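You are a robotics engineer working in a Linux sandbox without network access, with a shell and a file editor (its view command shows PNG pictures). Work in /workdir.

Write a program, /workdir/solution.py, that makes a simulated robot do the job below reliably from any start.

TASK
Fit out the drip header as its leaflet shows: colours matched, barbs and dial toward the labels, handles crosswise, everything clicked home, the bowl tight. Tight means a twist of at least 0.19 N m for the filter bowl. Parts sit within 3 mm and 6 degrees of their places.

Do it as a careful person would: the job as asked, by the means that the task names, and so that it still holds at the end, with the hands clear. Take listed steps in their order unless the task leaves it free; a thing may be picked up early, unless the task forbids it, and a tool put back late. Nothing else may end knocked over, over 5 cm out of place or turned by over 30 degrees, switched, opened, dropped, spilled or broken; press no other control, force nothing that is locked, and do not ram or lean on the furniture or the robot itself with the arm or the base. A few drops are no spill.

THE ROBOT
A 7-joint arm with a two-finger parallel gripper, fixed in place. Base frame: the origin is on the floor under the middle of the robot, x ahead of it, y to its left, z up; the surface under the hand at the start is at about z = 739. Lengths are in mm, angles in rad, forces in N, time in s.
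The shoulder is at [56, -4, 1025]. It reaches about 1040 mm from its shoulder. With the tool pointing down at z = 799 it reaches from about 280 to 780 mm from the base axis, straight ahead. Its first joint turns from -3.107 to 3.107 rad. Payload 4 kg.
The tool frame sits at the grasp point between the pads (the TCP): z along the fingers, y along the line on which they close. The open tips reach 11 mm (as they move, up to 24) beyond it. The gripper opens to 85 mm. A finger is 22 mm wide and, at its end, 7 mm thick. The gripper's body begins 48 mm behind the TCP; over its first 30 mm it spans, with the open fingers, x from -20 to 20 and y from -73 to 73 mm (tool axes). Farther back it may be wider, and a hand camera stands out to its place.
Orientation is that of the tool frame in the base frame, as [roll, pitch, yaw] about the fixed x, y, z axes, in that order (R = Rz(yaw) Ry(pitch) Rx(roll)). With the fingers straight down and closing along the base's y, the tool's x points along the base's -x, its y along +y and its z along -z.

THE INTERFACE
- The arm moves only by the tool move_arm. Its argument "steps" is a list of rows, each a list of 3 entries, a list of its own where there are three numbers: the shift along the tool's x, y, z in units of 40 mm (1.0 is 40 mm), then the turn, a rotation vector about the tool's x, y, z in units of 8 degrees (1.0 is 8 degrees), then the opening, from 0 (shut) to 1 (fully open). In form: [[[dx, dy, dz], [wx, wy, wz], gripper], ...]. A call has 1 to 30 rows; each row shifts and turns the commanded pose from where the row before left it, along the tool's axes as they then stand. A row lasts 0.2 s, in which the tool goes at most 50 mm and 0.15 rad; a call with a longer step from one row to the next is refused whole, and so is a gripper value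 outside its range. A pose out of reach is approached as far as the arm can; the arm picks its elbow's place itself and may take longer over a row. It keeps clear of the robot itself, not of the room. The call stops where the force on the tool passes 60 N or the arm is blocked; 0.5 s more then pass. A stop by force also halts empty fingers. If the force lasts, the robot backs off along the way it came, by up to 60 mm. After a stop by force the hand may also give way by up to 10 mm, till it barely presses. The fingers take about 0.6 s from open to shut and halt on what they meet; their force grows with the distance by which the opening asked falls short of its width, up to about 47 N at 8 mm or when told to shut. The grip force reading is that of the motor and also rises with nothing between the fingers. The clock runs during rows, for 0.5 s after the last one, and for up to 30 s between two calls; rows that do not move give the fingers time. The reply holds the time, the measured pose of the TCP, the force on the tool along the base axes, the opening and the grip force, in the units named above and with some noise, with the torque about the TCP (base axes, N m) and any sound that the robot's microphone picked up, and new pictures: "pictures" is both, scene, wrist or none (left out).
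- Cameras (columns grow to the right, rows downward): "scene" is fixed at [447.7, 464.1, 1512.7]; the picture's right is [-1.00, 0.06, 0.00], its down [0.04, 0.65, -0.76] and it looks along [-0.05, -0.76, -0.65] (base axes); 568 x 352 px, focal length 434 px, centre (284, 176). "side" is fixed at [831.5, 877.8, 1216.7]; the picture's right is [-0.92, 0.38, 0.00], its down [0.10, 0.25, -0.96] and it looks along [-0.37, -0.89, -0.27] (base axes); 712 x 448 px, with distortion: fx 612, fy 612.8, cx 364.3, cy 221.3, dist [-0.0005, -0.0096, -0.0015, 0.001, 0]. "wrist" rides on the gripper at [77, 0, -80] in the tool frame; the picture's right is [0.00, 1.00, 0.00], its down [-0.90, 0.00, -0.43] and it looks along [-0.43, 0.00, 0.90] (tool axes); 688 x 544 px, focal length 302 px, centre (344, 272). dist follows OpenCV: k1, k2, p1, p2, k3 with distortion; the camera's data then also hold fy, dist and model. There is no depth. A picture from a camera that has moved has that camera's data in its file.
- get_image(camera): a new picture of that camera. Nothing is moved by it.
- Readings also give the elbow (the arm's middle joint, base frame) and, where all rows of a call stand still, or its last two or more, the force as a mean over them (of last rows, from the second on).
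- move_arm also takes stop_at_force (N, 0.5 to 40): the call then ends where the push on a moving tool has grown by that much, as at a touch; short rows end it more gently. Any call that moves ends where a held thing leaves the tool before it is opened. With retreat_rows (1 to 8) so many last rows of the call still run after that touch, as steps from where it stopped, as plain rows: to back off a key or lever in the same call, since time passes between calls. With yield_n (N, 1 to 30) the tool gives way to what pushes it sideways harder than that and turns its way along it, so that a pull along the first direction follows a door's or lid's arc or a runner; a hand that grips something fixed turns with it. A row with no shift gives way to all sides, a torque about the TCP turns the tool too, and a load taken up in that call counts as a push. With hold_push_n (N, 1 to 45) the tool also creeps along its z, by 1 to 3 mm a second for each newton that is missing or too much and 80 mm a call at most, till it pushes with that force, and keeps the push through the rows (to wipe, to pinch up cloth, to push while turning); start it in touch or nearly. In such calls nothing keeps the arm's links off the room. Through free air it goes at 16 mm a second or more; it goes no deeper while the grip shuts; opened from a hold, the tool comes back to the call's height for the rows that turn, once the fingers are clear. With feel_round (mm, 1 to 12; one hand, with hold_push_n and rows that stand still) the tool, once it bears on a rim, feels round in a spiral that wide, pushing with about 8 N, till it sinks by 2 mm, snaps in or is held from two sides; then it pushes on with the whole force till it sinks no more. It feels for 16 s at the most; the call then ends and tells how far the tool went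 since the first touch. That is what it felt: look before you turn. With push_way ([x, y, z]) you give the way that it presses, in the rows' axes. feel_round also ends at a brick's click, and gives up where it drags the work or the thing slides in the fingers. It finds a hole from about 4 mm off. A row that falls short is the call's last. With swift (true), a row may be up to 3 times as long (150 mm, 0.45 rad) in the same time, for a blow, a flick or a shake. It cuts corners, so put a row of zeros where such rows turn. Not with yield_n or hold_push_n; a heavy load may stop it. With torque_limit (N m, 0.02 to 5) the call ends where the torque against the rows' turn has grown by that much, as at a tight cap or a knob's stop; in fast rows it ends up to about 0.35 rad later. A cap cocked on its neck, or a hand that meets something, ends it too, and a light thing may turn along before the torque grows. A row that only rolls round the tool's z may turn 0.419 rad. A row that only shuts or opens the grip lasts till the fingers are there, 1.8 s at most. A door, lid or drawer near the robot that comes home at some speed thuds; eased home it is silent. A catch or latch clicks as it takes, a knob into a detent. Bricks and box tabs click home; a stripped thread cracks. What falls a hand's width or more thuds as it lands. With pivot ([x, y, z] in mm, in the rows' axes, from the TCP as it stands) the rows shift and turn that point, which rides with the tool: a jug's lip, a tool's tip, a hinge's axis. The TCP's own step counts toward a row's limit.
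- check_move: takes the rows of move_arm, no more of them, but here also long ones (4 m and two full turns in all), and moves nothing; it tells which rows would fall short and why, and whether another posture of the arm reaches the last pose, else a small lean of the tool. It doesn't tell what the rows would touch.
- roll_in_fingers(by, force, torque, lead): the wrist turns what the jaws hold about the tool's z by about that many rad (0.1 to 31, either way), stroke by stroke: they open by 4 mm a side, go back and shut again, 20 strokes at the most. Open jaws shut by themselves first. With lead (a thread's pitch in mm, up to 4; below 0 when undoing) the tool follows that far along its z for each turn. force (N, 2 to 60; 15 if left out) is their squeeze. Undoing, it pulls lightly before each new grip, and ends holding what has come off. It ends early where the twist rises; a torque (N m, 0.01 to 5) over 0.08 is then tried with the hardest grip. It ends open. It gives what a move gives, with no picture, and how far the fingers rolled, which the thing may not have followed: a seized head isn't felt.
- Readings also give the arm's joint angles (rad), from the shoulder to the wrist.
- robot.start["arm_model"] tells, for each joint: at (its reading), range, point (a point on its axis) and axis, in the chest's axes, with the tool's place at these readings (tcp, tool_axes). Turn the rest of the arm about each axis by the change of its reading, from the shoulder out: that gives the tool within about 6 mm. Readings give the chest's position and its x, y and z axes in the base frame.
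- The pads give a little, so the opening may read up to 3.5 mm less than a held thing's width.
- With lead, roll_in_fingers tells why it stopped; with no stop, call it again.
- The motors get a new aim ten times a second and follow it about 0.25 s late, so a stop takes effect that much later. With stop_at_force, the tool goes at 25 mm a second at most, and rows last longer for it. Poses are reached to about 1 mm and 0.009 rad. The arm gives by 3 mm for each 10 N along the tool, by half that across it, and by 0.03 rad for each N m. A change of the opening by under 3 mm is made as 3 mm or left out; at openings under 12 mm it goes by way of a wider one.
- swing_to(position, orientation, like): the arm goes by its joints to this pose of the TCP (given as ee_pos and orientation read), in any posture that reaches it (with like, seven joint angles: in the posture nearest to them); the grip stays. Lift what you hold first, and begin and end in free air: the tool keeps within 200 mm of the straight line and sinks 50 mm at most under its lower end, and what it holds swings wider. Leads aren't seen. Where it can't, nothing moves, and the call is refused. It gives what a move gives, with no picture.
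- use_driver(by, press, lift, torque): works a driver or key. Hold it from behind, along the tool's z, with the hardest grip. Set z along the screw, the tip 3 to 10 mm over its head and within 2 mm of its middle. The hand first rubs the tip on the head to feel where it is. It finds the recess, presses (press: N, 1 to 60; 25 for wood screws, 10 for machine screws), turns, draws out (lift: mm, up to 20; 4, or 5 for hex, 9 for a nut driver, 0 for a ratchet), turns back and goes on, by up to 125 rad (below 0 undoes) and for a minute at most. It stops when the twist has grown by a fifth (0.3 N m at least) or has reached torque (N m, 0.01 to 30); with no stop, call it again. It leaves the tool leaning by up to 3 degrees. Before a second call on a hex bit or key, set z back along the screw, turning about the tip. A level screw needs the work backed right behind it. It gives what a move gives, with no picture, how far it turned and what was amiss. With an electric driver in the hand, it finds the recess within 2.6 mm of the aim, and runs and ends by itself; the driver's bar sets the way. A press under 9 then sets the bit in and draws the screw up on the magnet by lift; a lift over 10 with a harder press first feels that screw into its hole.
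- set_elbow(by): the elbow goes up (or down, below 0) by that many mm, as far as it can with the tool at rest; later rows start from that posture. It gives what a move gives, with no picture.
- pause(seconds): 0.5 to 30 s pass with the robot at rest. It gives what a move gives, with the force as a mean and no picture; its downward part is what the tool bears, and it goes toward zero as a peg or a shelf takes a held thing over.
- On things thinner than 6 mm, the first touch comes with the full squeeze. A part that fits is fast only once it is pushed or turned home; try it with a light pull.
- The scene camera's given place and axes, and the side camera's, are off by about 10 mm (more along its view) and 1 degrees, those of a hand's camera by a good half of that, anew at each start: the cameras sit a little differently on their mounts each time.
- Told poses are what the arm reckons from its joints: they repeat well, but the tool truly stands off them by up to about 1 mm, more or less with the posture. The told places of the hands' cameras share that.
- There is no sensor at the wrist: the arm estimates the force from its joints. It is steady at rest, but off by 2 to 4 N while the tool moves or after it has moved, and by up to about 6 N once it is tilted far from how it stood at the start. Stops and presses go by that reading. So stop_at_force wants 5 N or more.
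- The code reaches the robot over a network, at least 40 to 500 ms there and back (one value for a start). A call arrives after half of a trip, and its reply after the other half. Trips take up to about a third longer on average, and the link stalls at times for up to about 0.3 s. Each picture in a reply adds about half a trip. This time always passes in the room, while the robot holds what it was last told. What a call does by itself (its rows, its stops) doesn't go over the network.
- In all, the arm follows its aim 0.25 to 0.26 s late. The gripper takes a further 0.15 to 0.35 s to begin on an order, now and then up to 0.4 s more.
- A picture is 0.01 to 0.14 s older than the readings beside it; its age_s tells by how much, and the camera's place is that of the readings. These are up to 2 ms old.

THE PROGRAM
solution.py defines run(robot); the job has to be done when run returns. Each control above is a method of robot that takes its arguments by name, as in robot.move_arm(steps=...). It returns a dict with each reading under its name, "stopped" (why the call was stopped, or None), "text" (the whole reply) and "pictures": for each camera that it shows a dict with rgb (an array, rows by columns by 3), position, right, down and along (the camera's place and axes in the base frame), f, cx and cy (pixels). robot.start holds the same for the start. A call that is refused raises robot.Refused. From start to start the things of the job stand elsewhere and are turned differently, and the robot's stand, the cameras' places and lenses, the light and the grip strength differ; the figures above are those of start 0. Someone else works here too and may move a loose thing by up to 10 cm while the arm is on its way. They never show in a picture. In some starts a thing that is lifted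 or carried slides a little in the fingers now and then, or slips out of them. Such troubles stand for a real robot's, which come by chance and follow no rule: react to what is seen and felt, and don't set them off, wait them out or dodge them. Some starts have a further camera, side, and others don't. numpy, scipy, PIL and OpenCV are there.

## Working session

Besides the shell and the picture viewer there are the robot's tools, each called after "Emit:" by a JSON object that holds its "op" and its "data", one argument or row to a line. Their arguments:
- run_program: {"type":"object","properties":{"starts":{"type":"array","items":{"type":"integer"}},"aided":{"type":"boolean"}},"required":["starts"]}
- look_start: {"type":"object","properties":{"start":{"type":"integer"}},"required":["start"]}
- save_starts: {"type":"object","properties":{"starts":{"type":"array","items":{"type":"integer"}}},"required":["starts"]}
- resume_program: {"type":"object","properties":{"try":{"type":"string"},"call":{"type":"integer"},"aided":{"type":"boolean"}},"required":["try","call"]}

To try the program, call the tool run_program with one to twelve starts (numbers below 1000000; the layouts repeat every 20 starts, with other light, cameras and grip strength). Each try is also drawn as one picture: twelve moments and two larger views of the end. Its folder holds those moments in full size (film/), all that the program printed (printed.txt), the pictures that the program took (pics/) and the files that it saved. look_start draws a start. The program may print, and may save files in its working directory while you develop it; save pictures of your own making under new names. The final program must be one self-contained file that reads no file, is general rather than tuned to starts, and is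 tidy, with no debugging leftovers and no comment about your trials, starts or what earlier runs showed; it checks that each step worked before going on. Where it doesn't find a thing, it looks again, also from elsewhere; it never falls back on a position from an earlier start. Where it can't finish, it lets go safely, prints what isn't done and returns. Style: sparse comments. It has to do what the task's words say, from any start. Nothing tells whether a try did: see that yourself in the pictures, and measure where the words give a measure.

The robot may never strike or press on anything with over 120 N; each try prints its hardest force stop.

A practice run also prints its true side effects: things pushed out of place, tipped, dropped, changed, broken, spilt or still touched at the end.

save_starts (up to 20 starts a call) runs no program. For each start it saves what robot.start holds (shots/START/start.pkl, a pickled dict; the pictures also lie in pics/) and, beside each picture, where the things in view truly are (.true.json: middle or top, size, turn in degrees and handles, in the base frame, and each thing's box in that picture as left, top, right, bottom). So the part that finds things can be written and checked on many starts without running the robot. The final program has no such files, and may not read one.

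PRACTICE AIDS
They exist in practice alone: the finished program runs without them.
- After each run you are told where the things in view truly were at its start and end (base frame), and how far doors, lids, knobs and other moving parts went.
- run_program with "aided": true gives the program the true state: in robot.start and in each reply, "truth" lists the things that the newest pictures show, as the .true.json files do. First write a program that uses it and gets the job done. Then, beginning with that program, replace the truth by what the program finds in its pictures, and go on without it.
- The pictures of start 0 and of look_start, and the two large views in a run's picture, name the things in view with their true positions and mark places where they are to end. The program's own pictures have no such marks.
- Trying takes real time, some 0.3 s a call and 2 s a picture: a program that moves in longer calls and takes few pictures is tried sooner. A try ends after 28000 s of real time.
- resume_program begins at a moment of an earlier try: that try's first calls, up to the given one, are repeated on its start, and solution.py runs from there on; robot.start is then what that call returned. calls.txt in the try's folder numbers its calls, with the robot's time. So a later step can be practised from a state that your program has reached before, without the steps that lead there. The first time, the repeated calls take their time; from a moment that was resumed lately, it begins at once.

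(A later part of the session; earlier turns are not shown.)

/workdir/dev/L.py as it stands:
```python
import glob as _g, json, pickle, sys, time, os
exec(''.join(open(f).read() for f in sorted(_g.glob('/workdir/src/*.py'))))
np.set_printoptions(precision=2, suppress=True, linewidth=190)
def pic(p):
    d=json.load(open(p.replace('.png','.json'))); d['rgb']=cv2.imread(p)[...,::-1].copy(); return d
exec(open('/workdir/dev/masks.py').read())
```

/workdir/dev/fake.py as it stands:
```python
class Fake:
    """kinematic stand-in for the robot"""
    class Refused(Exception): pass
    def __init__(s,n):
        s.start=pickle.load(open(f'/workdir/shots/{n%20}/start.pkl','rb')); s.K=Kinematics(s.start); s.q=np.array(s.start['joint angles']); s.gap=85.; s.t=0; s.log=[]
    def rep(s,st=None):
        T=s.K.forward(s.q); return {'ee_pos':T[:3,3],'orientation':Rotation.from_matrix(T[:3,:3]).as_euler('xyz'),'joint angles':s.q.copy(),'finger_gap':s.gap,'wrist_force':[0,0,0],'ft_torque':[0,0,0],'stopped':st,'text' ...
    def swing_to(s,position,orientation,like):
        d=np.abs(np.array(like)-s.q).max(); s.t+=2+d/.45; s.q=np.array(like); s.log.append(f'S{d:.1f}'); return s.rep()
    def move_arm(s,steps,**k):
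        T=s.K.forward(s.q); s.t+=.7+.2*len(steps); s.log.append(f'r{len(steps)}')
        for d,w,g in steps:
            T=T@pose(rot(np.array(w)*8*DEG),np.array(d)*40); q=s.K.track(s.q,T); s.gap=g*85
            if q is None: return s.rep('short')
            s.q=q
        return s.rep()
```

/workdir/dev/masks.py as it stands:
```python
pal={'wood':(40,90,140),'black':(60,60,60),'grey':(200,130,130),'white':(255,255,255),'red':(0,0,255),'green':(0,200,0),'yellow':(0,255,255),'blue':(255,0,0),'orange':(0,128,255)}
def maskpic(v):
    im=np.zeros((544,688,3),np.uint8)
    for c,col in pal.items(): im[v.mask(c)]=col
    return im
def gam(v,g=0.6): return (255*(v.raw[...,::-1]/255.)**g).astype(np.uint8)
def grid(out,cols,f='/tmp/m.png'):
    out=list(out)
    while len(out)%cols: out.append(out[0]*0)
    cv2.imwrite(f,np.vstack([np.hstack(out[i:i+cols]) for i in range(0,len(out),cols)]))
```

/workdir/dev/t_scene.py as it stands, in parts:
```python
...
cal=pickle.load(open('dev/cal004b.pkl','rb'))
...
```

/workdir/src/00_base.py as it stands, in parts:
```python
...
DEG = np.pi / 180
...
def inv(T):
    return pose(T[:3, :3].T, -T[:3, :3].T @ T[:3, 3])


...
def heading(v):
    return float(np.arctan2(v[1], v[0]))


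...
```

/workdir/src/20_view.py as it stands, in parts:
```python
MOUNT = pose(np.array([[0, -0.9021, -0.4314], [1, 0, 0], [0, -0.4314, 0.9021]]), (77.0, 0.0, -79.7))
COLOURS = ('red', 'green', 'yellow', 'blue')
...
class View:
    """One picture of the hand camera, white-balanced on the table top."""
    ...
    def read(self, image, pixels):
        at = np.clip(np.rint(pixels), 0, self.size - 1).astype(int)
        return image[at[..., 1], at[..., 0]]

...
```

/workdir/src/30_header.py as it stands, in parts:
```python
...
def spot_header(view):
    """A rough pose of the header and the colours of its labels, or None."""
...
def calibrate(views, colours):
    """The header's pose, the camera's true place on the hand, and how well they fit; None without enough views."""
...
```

Emit:
{"op": "run_program", "data": {
  "starts": [21,22,23,24,27,28,29,30],
  "aided": true
}}

```text
start 21: the program crashed; ended at 87 s after 43 calls; force stops 0; side effects: none; picture: runs/005_start21/film.png
truly, at the start (base frame, mm): filter disc pack middle [600.0, 23.0, 771.0], turned 22.0 degrees; red flow cartridge middle [625.0, -240.0, 755.0], turned 67.0 degrees; green flow cartridge middle [401.0, -20.0, 755.0], turned -31.0 degrees; yellow flow cartridge middle [539.0, -379.0, 755.0], turned -82.0 degrees; blue flow cartridge middle [610.0, -284.0, 755.0], turned 95.0 degrees; filter spine middle [512.0, 348.0, 791.0], turned -95.0 degrees; filter bowl middle [611.0, 292.0, 766.0], turned 94.0 degrees; pressure gauge middle [400.0, 424.0, 750.0], turned 84.0 degrees; red line tap middle [596.0, -340.0, 753.0], turned 91.0 degrees; red tap handle middle [562.0, -569.0, 747.0], turned 148.0 degrees; green line tap middle [627.0, -427.0, 753.0], turned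 -90.0 degrees; green tap handle middle [373.0, -304.0, 747.0], turned 152.0 degrees; yellow line tap middle [613.0, -113.0, 753.0], turned 70.0 degrees; yellow tap handle middle [757.0, -293.0, 747.0], turned 148.0 degrees; blue line tap middle [245.0, -366.0, 753.0], turned -66.0 degrees; blue tap handle middle [521.0, -431.0, 747.0], turned -155.0 degrees
truly, at the end (base frame, mm): filter disc pack middle [600.0, 23.0, 771.0], turned 22.0 degrees; red flow cartridge middle [625.0, -240.0, 755.0], turned 67.0 degrees; green flow cartridge middle [401.0, -20.0, 755.0], turned -31.0 degrees; yellow flow cartridge middle [539.0, -379.0, 755.0], turned -82.0 degrees; blue flow cartridge middle [610.0, -284.0, 755.0], turned 95.0 degrees; filter spine middle [512.0, 348.0, 791.0], turned -95.0 degrees; filter bowl middle [611.0, 292.0, 766.0], turned 94.0 degrees; pressure gauge middle [400.0, 424.0, 750.0], turned 84.0 degrees; red line tap middle [596.0, -340.0, 753.0], turned 91.0 degrees; red tap handle middle [562.0, -569.0, 747.0], turned 148.0 degrees; green line tap middle [627.0, -427.0, 753.0], turned -90.0 degrees; green tap handle middle [373.0, -304.0, 747.0], turned 152.0 degrees; yellow line tap middle [613.0, -113.0, 753.0], turned 70.0 degrees; yellow tap handle middle [757.0, -293.0, 747.0], turned 148.0 degrees; blue line tap middle [245.0, -366.0, 753.0], turned -66.0 degrees; blue tap handle middle [521.0, -431.0, 747.0], turned -155.0 degrees
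Traceback (most recent call last):
  File "solution.py", line 188, in call
    self.note(getattr(self.robot, name)(**arguments))
              ~~~~~~~~~~~~~~~~~~~~~~~~~^^^^^^^^^^^^^
Refused: it found no way there; nothing moved

The above exception was the direct cause of the following exception:

Traceback (most recent call last):
  File "solution.py", line 1221, in run
    P=Pilot(robot); views=survey(P); H=P.scene.header
                          ~~~~~~^^^
  File "solution.py", line 1203, in survey
    views += wide_looks(pilot, lean)
             ~~~~~~~~~~^^^^^^^^^^^^^
  File "solution.py", line 1193, in wide_looks
    return [pilot.look(apply(header, np.add((x, y, 390), lean)), apply(header, (x, y, 0)), 0.0) for x, y in WIDE_LOOKS]
            ~~~~~~~~~~^^^^^^^^^^^^^^^^^^^^^^^^^^^^^^^^^^^^^^^^^^^^^^^^^^^^^^^^^^^^^^^^^^^^^^^^^
  File "solution.py", line 1167, in look
    self.travel(joints)
    ~~~~~~~~~~~^^^^^^^^
  File "solution.py", line 1147, in travel
    if not ((not up or self.arm.rise(up, 35)) and all(self.glide(q) for q in way)
                                                  ~~~^^^^^^^^^^^^^^^^^^^^^^^^^^^^
  File "solution.py", line 1147, in <genexpr>
    if not ((not up or self.arm.rise(up, 35)) and all(self.glide(q) for q in way)
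                                                      ~~~~~~~~~~^^^
  File "solution.py", line 1143, in glide
    return self.arm.swing(joints)
           ~~~~~~~~~~~~~~^^^^^^^^
  File "solution.py", line 228, in swing
    self.call('swing_to', position=T[:3, 3].tolist(), like=joints.tolist(),
    ~~~~~~~~~^^^^^^^^^^^^^^^^^^^^^^^^^^^^^^^^^^^^^^^^^^^^^^^^^^^^^^^^^^^^^^
  File "solution.py", line 190, in call
    raise Trouble(f'the robot refused a move: {refusal}') from refusal
<run_path>.Trouble: the robot refused a move: it found no way there; nothing moved

start 22: the program ran to its end; ended at 68 s after 30 calls; force stops 0; side effects: none; picture: runs/005_start22/film.png
truly, at the start (base frame, mm): filter disc pack middle [543.0, -429.0, 771.0], turned 165.0 degrees; red flow cartridge middle [271.0, -573.0, 755.0], turned -103.0 degrees; green flow cartridge middle [-22.0, -499.0, 755.0], turned 104.0 degrees; yellow flow cartridge middle [129.0, -454.0, 755.0], turned 161.0 degrees; blue flow cartridge middle [251.0, -418.0, 755.0], turned -68.0 degrees; filter spine middle [613.0, -12.0, 791.0], turned -106.0 degrees; filter bowl middle [656.0, -205.0, 766.0], turned 160.0 degrees; pressure gauge middle [806.0, -280.0, 750.0], turned -51.0 degrees; red line tap middle [208.0, -783.0, 753.0], turned 43.0 degrees; red tap handle middle [51.0, -439.0, 747.0], turned 119.0 degrees; green line tap middle [26.0, -708.0, 753.0], turned -19.0 degrees; green tap handle middle [140.0, -398.0, 747.0], turned -49.0 degrees; yellow line tap middle [382.0, -756.0, 753.0], turned -127.0 degrees; yellow tap handle middle [201.0, -389.0, 747.0], turned -147.0 degrees; blue line tap middle [203.0, -669.0, 753.0], turned -79.0 degrees; blue tap handle middle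 [280.0, -252.0, 747.0], turned -128.0 degrees
truly, at the end (base frame, mm): filter disc pack middle [543.0, -429.0, 771.0], turned 165.0 degrees; red flow cartridge middle [271.0, -573.0, 755.0], turned -103.0 degrees; green flow cartridge middle [-22.0, -499.0, 755.0], turned 104.0 degrees; yellow flow cartridge middle [129.0, -454.0, 755.0], turned 161.0 degrees; blue flow cartridge middle [251.0, -418.0, 755.0], turned -68.0 degrees; filter spine middle [613.0, -12.0, 791.0], turned -106.0 degrees; filter bowl middle [656.0, -205.0, 766.0], turned 160.0 degrees; pressure gauge middle [806.0, -280.0, 750.0], turned -51.0 degrees; red line tap middle [208.0, -783.0, 753.0], turned 43.0 degrees; red tap handle middle [51.0, -439.0, 747.0], turned 119.0 degrees; green line tap middle [26.0, -708.0, 753.0], turned -19.0 degrees; green tap handle middle [140.0, -398.0, 747.0], turned -49.0 degrees; yellow line tap middle [382.0, -756.0, 753.0], turned -127.0 degrees; yellow tap handle middle [201.0, -389.0, 747.0], turned -147.0 degrees; blue line tap middle [203.0, -669.0, 753.0], turned -79.0 degrees; blue tap handle middle [280.0, -252.0, 747.0], turned -128.0 degrees

start 23: the program ran to its end; ended at 68 s after 31 calls; force stops 0; side effects: none; picture: runs/005_start23/film.png
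truly, at the start (base frame, mm): filter disc pack middle [553.0, -456.0, 771.0], turned -97.0 degrees; red flow cartridge middle [315.0, -415.0, 755.0], turned 120.0 degrees; green flow cartridge middle [441.0, -565.0, 755.0], turned 64.0 degrees; yellow flow cartridge middle [337.0, -679.0, 755.0], turned 52.0 degrees; blue flow cartridge middle [285.0, -670.0, 755.0], turned -21.0 degrees; filter spine middle [648.0, -82.0, 791.0], turned -110.0 degrees; filter bowl middle [419.0, -185.0, 766.0], turned 73.0 degrees; pressure gauge middle [782.0, -32.0, 750.0], turned 124.0 degrees; red line tap middle [365.0, -630.0, 753.0], turned -118.0 degrees; red tap handle middle [25.0, -721.0, 747.0], turned -103.0 degrees; green line tap middle [309.0, -737.0, 753.0], turned 130.0 degrees; green tap handle middle [242.0, -712.0, 747.0], turned 145.0 degrees; yellow line tap middle [88.0, -430.0, 753.0], turned -159.0 degrees; yellow tap handle middle [358.0, -834.0, 747.0], turned -150.0 degrees; blue line tap middle [488.0, -517.0, 753.0], turned 176.0 degrees; blue tap handle middle [162.0, -480.0, 747.0], turned 170.0 degrees
truly, at the end (base frame, mm): filter disc pack middle [553.0, -456.0, 771.0], turned -97.0 degrees; red flow cartridge middle [315.0, -415.0, 755.0], turned 120.0 degrees; green flow cartridge middle [441.0, -565.0, 755.0], turned 64.0 degrees; yellow flow cartridge middle [337.0, -679.0, 755.0], turned 52.0 degrees; blue flow cartridge middle [285.0, -670.0, 755.0], turned -21.0 degrees; filter spine middle [648.0, -82.0, 791.0], turned -110.0 degrees; filter bowl middle [419.0, -185.0, 766.0], turned 73.0 degrees; pressure gauge middle [782.0, -32.0, 750.0], turned 124.0 degrees; red line tap middle [365.0, -630.0, 753.0], turned -118.0 degrees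; red tap handle middle [25.0, -721.0, 747.0], turned -103.0 degrees; green line tap middle [309.0, -737.0, 753.0], turned 130.0 degrees; green tap handle middle [242.0, -712.0, 747.0], turned 145.0 degrees; yellow line tap middle [88.0, -430.0, 753.0], turned -159.0 degrees; yellow tap handle middle [358.0, -834.0, 747.0], turned -150.0 degrees; blue line tap middle [488.0, -517.0, 753.0], turned 176.0 degrees; blue tap handle middle [162.0, -480.0, 747.0], turned 170.0 degrees

start 24: the program ran to its end; ended at 60 s after 32 calls; force stops 0; side effects: none; picture: runs/005_start24/film.png
truly, at the start (base frame, mm): filter disc pack middle [361.0, 71.0, 771.0], turned -177.0 degrees; red flow cartridge middle [518.0, -486.0, 755.0], turned -177.0 degrees; green flow cartridge middle [595.0, -46.0, 755.0], turned -21.0 degrees; yellow flow cartridge middle [476.0, -536.0, 755.0], turned 80.0 degrees; blue flow cartridge middle [530.0, -269.0, 755.0], turned 112.0 degrees; filter spine middle [561.0, 287.0, 791.0], turned -60.0 degrees; filter bowl middle [555.0, 458.0, 766.0], turned 73.0 degrees; pressure gauge middle [403.0, 191.0, 750.0], turned -30.0 degrees; red line tap middle [630.0, -157.0, 753.0], turned 84.0 degrees; red tap handle middle [741.0, -178.0, 747.0], turned 23.0 degrees; green line tap middle [295.0, -226.0, 753.0], turned -165.0 degrees; green tap handle middle [300.0, -88.0, 747.0], turned 81.0 degrees; yellow line tap middle [702.0, -404.0, 753.0], turned 142.0 degrees; yellow tap handle middle [373.0, -46.0, 747.0], turned 20.0 degrees; blue line tap middle [291.0, -352.0, 753.0], turned 168.0 degrees; blue tap handle middle [388.0, -295.0, 747.0], turned -96.0 degrees
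truly, at the end (base frame, mm): filter disc pack middle [361.0, 71.0, 771.0], turned -177.0 degrees; red flow cartridge middle [518.0, -486.0, 755.0], turned -177.0 degrees; green flow cartridge middle [595.0, -46.0, 755.0], turned -21.0 degrees; yellow flow cartridge middle [476.0, -536.0, 755.0], turned 80.0 degrees; blue flow cartridge middle [530.0, -269.0, 755.0], turned 112.0 degrees; filter spine middle [561.0, 287.0, 791.0], turned -60.0 degrees; filter bowl middle [555.0, 458.0, 766.0], turned 73.0 degrees; pressure gauge middle [403.0, 191.0, 750.0], turned -30.0 degrees; red line tap middle [630.0, -157.0, 753.0], turned 84.0 degrees; red tap handle middle [741.0, -178.0, 747.0], turned 23.0 degrees; green line tap middle [295.0, -226.0, 753.0], turned -165.0 degrees; green tap handle middle [300.0, -88.0, 747.0], turned 81.0 degrees; yellow line tap middle [702.0, -404.0, 753.0], turned 142.0 degrees; yellow tap handle middle [373.0, -46.0, 747.0], turned 20.0 degrees; blue line tap middle [291.0, -352.0, 753.0], turned 168.0 degrees; blue tap handle middle [388.0, -295.0, 747.0], turned -96.0 degrees

start 27: the program ran to its end; ended at 62 s after 28 calls; force stops 0; side effects: none; picture: runs/005_start27/film.png
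truly, at the start (base frame, mm): filter disc pack middle [663.0, -241.0, 771.0], turned -137.0 degrees; red flow cartridge middle [32.0, -495.0, 755.0], turned 90.0 degrees; green flow cartridge middle [394.0, -644.0, 755.0], turned 143.0 degrees; yellow flow cartridge middle [267.0, -800.0, 755.0], turned -176.0 degrees; blue flow cartridge middle [73.0, -405.0, 755.0], turned -29.0 degrees; filter spine middle [705.0, -56.0, 791.0], turned -148.0 degrees; filter bowl middle [513.0, -50.0, 766.0], turned -9.0 degrees; pressure gauge middle [528.0, -396.0, 750.0], turned -45.0 degrees; red line tap middle [425.0, -507.0, 753.0], turned -106.0 degrees; red tap handle middle [293.0, -329.0, 747.0], turned -140.0 degrees; green line tap middle [199.0, -618.0, 753.0], turned -129.0 degrees; green tap handle middle [142.0, -667.0, 747.0], turned 34.0 degrees; yellow line tap middle [279.0, -568.0, 753.0], turned 42.0 degrees; yellow tap handle middle [332.0, -243.0, 747.0], turned 161.0 degrees; blue line tap middle [201.0, -761.0, 753.0], turned 146.0 degrees; blue tap handle middle [379.0, -544.0, 747.0], turned 131.0 degrees
truly, at the end (base frame, mm): filter disc pack middle [663.0, -241.0, 771.0], turned -137.0 degrees; red flow cartridge middle [32.0, -495.0, 755.0], turned 90.0 degrees; green flow cartridge middle [394.0, -644.0, 755.0], turned 143.0 degrees; yellow flow cartridge middle [267.0, -800.0, 755.0], turned -176.0 degrees; blue flow cartridge middle [73.0, -405.0, 755.0], turned -29.0 degrees; filter spine middle [705.0, -56.0, 791.0], turned -148.0 degrees; filter bowl middle [513.0, -50.0, 766.0], turned -9.0 degrees; pressure gauge middle [528.0, -396.0, 750.0], turned -45.0 degrees; red line tap middle [425.0, -507.0, 753.0], turned -106.0 degrees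; red tap handle middle [293.0, -329.0, 747.0], turned -140.0 degrees; green line tap middle [199.0, -618.0, 753.0], turned -129.0 degrees; green tap handle middle [142.0, -667.0, 747.0], turned 34.0 degrees; yellow line tap middle [279.0, -568.0, 753.0], turned 42.0 degrees; yellow tap handle middle [332.0, -243.0, 747.0], turned 161.0 degrees; blue line tap middle [201.0, -761.0, 753.0], turned 146.0 degrees; blue tap handle middle [379.0, -544.0, 747.0], turned 131.0 degrees

start 28: the program ran to its end; ended at 63 s after 29 calls; force stops 0; side effects: none; picture: runs/005_start28/film.png
truly, at the start (base frame, mm): filter disc pack middle [413.0, -3.0, 771.0], turned 62.0 degrees; red flow cartridge middle [558.0, -408.0, 755.0], turned -111.0 degrees; green flow cartridge middle [385.0, -479.0, 755.0], turned 5.0 degrees; yellow flow cartridge middle [644.0, -233.0, 755.0], turned 180.0 degrees; blue flow cartridge middle [576.0, -461.0, 755.0], turned -96.0 degrees; filter spine middle [385.0, 282.0, 791.0], turned -115.0 degrees; filter bowl middle [667.0, 310.0, 766.0], turned 64.0 degrees; pressure gauge middle [536.0, 284.0, 750.0], turned 105.0 degrees; red line tap middle [647.0, -76.0, 753.0], turned 27.0 degrees; red tap handle middle [549.0, -577.0, 747.0], turned -28.0 degrees; green line tap middle [671.0, -297.0, 753.0], turned -161.0 degrees; green tap handle middle [587.0, -302.0, 747.0], turned -4.0 degrees; yellow line tap middle [363.0, -214.0, 753.0], turned 23.0 degrees; yellow tap handle middle [591.0, -247.0, 747.0], turned 79.0 degrees; blue line tap middle [656.0, -403.0, 753.0], turned 178.0 degrees; blue tap handle middle [388.0, -90.0, 747.0], turned -155.0 degrees
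truly, at the end (base frame, mm): filter disc pack middle [413.0, -3.0, 771.0], turned 62.0 degrees; red flow cartridge middle [558.0, -408.0, 755.0], turned -111.0 degrees; green flow cartridge middle [385.0, -479.0, 755.0], turned 5.0 degrees; yellow flow cartridge middle [644.0, -233.0, 755.0], turned 180.0 degrees; blue flow cartridge middle [576.0, -461.0, 755.0], turned -96.0 degrees; filter spine middle [385.0, 282.0, 791.0], turned -115.0 degrees; filter bowl middle [667.0, 310.0, 766.0], turned 64.0 degrees; pressure gauge middle [536.0, 284.0, 750.0], turned 105.0 degrees; red line tap middle [647.0, -76.0, 753.0], turned 27.0 degrees; red tap handle middle [549.0, -577.0, 747.0], turned -28.0 degrees; green line tap middle [671.0, -297.0, 753.0], turned -161.0 degrees; green tap handle middle [587.0, -302.0, 747.0], turned -4.0 degrees; yellow line tap middle [363.0, -214.0, 753.0], turned 23.0 degrees; yellow tap handle middle [591.0, -247.0, 747.0], turned 79.0 degrees; blue line tap middle [656.0, -403.0, 753.0], turned 178.0 degrees; blue tap handle middle [388.0, -90.0, 747.0], turned -155.0 degrees

start 29: the program ran to its end; ended at 66 s after 28 calls; force stops 0; side effects: none; picture: runs/005_start29/film.png
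truly, at the start (base frame, mm): filter disc pack middle [664.0, -276.0, 771.0], turned 86.0 degrees; red flow cartridge middle [248.0, -801.0, 755.0], turned -9.0 degrees; green flow cartridge middle [228.0, -643.0, 755.0], turned -62.0 degrees; yellow flow cartridge middle [153.0, -663.0, 755.0], turned 170.0 degrees; blue flow cartridge middle [306.0, -305.0, 755.0], turned 161.0 degrees; filter spine middle [608.0, -63.0, 791.0], turned -107.0 degrees; filter bowl middle [764.0, -113.0, 766.0], turned -37.0 degrees; pressure gauge middle [360.0, -235.0, 750.0], turned -94.0 degrees; red line tap middle [209.0, -708.0, 753.0], turned -31.0 degrees; red tap handle middle [106.0, -539.0, 747.0], turned 40.0 degrees; green line tap middle [1.0, -718.0, 753.0], turned -51.0 degrees; green tap handle middle [176.0, -414.0, 747.0], turned -173.0 degrees; yellow line tap middle [91.0, -831.0, 753.0], turned -20.0 degrees; yellow tap handle middle [449.0, -491.0, 747.0], turned -22.0 degrees; blue line tap middle [296.0, -661.0, 753.0], turned -157.0 degrees; blue tap handle middle [484.0, -448.0, 747.0], turned -179.0 degrees
truly, at the end (base frame, mm): filter disc pack middle [664.0, -276.0, 771.0], turned 86.0 degrees; red flow cartridge middle [248.0, -801.0, 755.0], turned -9.0 degrees; green flow cartridge middle [228.0, -643.0, 755.0], turned -62.0 degrees; yellow flow cartridge middle [153.0, -663.0, 755.0], turned 170.0 degrees; blue flow cartridge middle [306.0, -305.0, 755.0], turned 161.0 degrees; filter spine middle [608.0, -63.0, 791.0], turned -107.0 degrees; filter bowl middle [764.0, -113.0, 766.0], turned -37.0 degrees; pressure gauge middle [360.0, -235.0, 750.0], turned -94.0 degrees; red line tap middle [209.0, -708.0, 753.0], turned -31.0 degrees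; red tap handle middle [106.0, -539.0, 747.0], turned 40.0 degrees; green line tap middle [1.0, -718.0, 753.0], turned -51.0 degrees; green tap handle middle [176.0, -414.0, 747.0], turned -173.0 degrees; yellow line tap middle [91.0, -831.0, 753.0], turned -20.0 degrees; yellow tap handle middle [449.0, -491.0, 747.0], turned -22.0 degrees; blue line tap middle [296.0, -661.0, 753.0], turned -157.0 degrees; blue tap handle middle [484.0, -448.0, 747.0], turned -179.0 degrees

start 30: the program ran to its end; ended at 57 s after 28 calls; force stops 0; side effects: none; picture: runs/005_start30/film.png
truly, at the start (base frame, mm): filter disc pack middle [417.0, 520.0, 771.0], turned -148.0 degrees; red flow cartridge middle [554.0, 106.0, 755.0], turned 148.0 degrees; green flow cartridge middle [595.0, 355.0, 755.0], turned -179.0 degrees; yellow flow cartridge middle [574.0, 194.0, 755.0], turned -86.0 degrees; blue flow cartridge middle [451.0, 177.0, 755.0], turned 7.0 degrees; filter spine middle [422.0, 710.0, 791.0], turned -118.0 degrees; filter bowl middle [614.0, 506.0, 766.0], turned 47.0 degrees; pressure gauge middle [398.0, 405.0, 750.0], turned 127.0 degrees; red line tap middle [370.0, 73.0, 753.0], turned 65.0 degrees; red tap handle middle [633.0, 164.0, 747.0], turned 97.0 degrees; green line tap middle [565.0, -122.0, 753.0], turned 163.0 degrees; green tap handle middle [615.0, -23.0, 747.0], turned 49.0 degrees; yellow line tap middle [796.0, 13.0, 753.0], turned 23.0 degrees; yellow tap handle middle [520.0, -6.0, 747.0], turned -53.0 degrees; blue line tap middle [324.0, 274.0, 753.0], turned -135.0 degrees; blue tap handle middle [439.0, -83.0, 747.0], turned -17.0 degrees
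truly, at the end (base frame, mm): filter disc pack middle [417.0, 520.0, 771.0], turned -148.0 degrees; red flow cartridge middle [554.0, 106.0, 755.0], turned 148.0 degrees; green flow cartridge middle [595.0, 355.0, 755.0], turned -179.0 degrees; yellow flow cartridge middle [574.0, 194.0, 755.0], turned -86.0 degrees; blue flow cartridge middle [451.0, 177.0, 755.0], turned 7.0 degrees; filter spine middle [422.0, 710.0, 791.0], turned -118.0 degrees; filter bowl middle [614.0, 506.0, 766.0], turned 47.0 degrees; pressure gauge middle [398.0, 405.0, 750.0], turned 127.0 degrees; red line tap middle [370.0, 73.0, 753.0], turned 65.0 degrees; red tap handle middle [633.0, 164.0, 747.0], turned 97.0 degrees; green line tap middle [565.0, -122.0, 753.0], turned 163.0 degrees; green tap handle middle [615.0, -23.0, 747.0], turned 49.0 degrees; yellow line tap middle [796.0, 13.0, 753.0], turned 23.0 degrees; yellow tap handle middle [520.0, -6.0, 747.0], turned -53.0 degrees; blue line tap middle [324.0, 274.0, 753.0], turned -135.0 degrees; blue tap handle middle [439.0, -83.0, 747.0], turned -17.0 degrees
```

```bash
cd /workdir
cat > dev/data.py <<'E'
def load(d,eye=MOUNT,white=None,gap=85):
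    return [View(pic(f),gap,eye,white) for f in sorted(_g.glob(f'/workdir/runs/{d}/pics/*_wrist.png'))[1:]]
E
python3 - <<'E'
exec(open('/workdir/dev/L.py').read()); exec(open('/workdir/dev/data.py').read())
for d in sorted(_g.glob('runs/005*')):
    vs=load(d[5:])[:9]; sp=[spot_header(v) for v in vs]
    r=calibrate(vs,list(COLOURS)); print(d,[None if s is None else s[1]==list(COLOURS) for s in sp],r and (r[0][:3,3],round(heading(r[0][:3,0])/DEG,2),(inv(MOUNT)@r[1])[:3,3],round(r[2],2)))
vs=load('005_start21'); grid([cv2.resize(x,None,fx=.5,fy=.5) for v in vs[:6] for x in (gam(v),maskpic(v))],4)
E
tail -4 runs/005_start21/calls.txt
```

```text
runs/005_start21 [True, True, True, None, None, True, None, None, True] (array([512.85, 149.15, 738.6 ]), -90.02, array([ 4.48,  2.59, 21.71]), np.float64(0.82))
runs/005_start22 [True, True, True, True, None, True, None, True, True] (array([ 539.49, -256.08,  737.97]), -134.94, array([ 1.29, -1.67, -3.55]), np.float64(0.88))
runs/005_start23 [True, True, True, True, None, True, None, True, True] (array([ 575.82, -290.86,  740.99]), -134.89, array([5.71, 1.84, 0.46]), np.float64(0.93))
runs/005_start24 [True, True, True, None, None, True, None, None, True] (array([511.99, 150.13, 738.3 ]), -89.96, array([1.07, 1.43, 2.41]), np.float64(0.95))
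runs/005_start27 [True, True, True, True, None, True, None, True, True] (array([ 575.22, -220.94,  738.79]), -134.98, array([-1.44, -2.27, -5.9 ]), np.float64(0.98))
runs/005_start28 [True, True, True, None, None, True, None, None, True] (array([512.76,  99.82, 738.69]), -90.05, array([-1.43,  2.95,  3.22]), np.float64(0.97))
runs/005_start29 [True, True, True, True, None, True, None, True, True] (array([ 504.47, -290.4 ,  738.  ]), -134.89, array([-0.67, -4.44, 14.52]), np.float64(0.96))
runs/005_start30 [True, True, True, True, None, True, None, None, True] (array([513.43, 549.38, 738.31]), -90.04, array([ 0.26,  2.32, -2.28]), np.float64(0.95))
39 84.2 s swing_to
40 84.3 s get_image
41 87.0 s swing_to
42 87.1 s get_image
```

View /tmp/m.png

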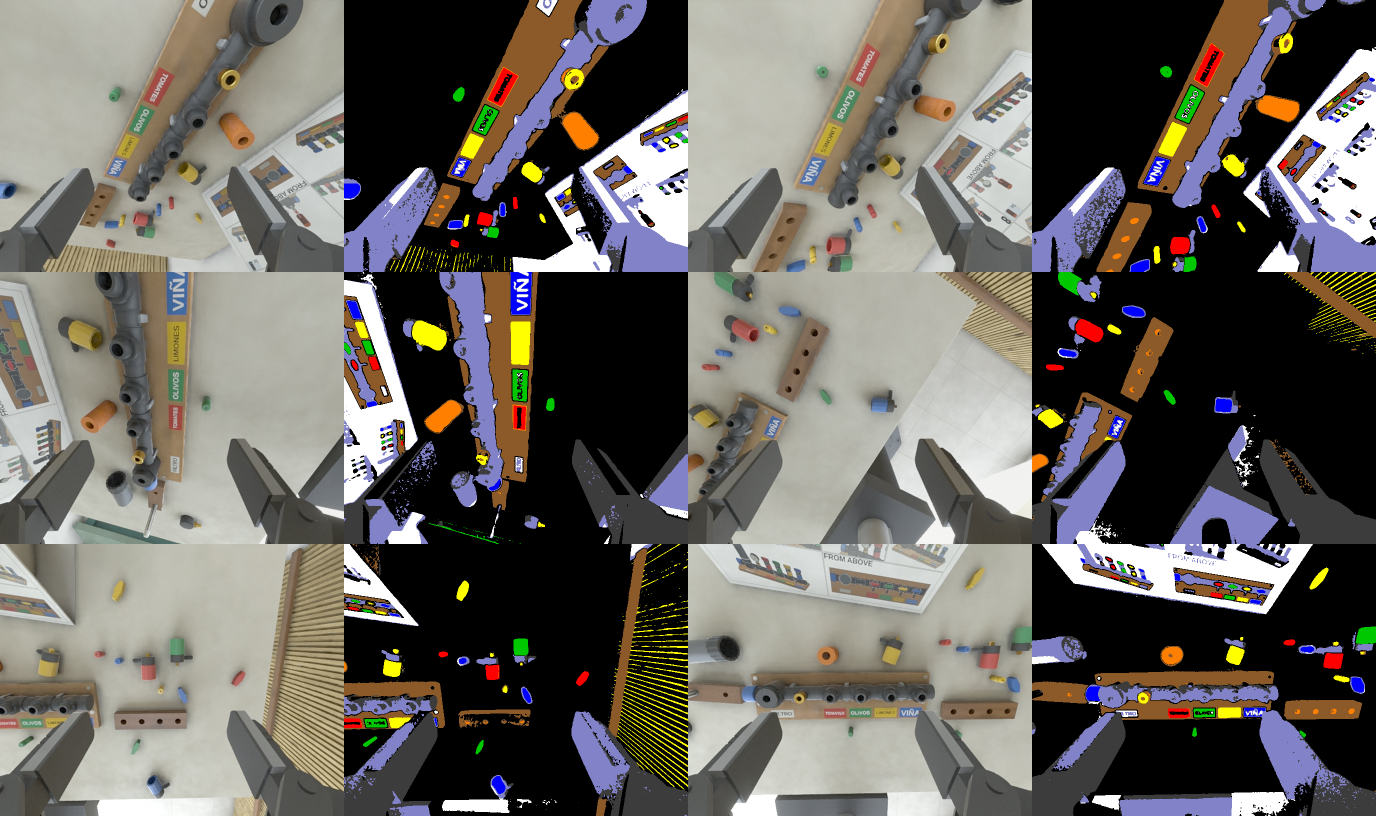

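```bash
cd /workdir && wc -l src/*.py && ls dev runs
```

```text
   86 src/00_base.py
   83 src/10_arm.py
   61 src/12_move.py
   47 src/15_solid.py
   55 src/16_hand.py
  144 src/20_view.py
   93 src/25_fit.py
  114 src/30_header.py
  146 src/35_parts.py
  194 src/40_scene.py
   53 src/50_grasp.py
   93 src/55_pilot.py
   47 src/60_survey.py
 1216 total
dev:
L.py
build.py
cal004.pkl
cal004b.pkl
data.py
dims.py
fake.py
h_data.py
h_survey.py
hdr0.py
hdr1.py
hdr2.py
masks.py
mont.py
t_cal.py
t_scene.py
u.py

runs:
002_start0
003_start1
003_start6
004_start0
004_start10
004_start13
004_start14
004_start5
004_start6
005_start21
005_start22
005_start23
005_start24
005_start27
005_start28
005_start29
005_start30
```

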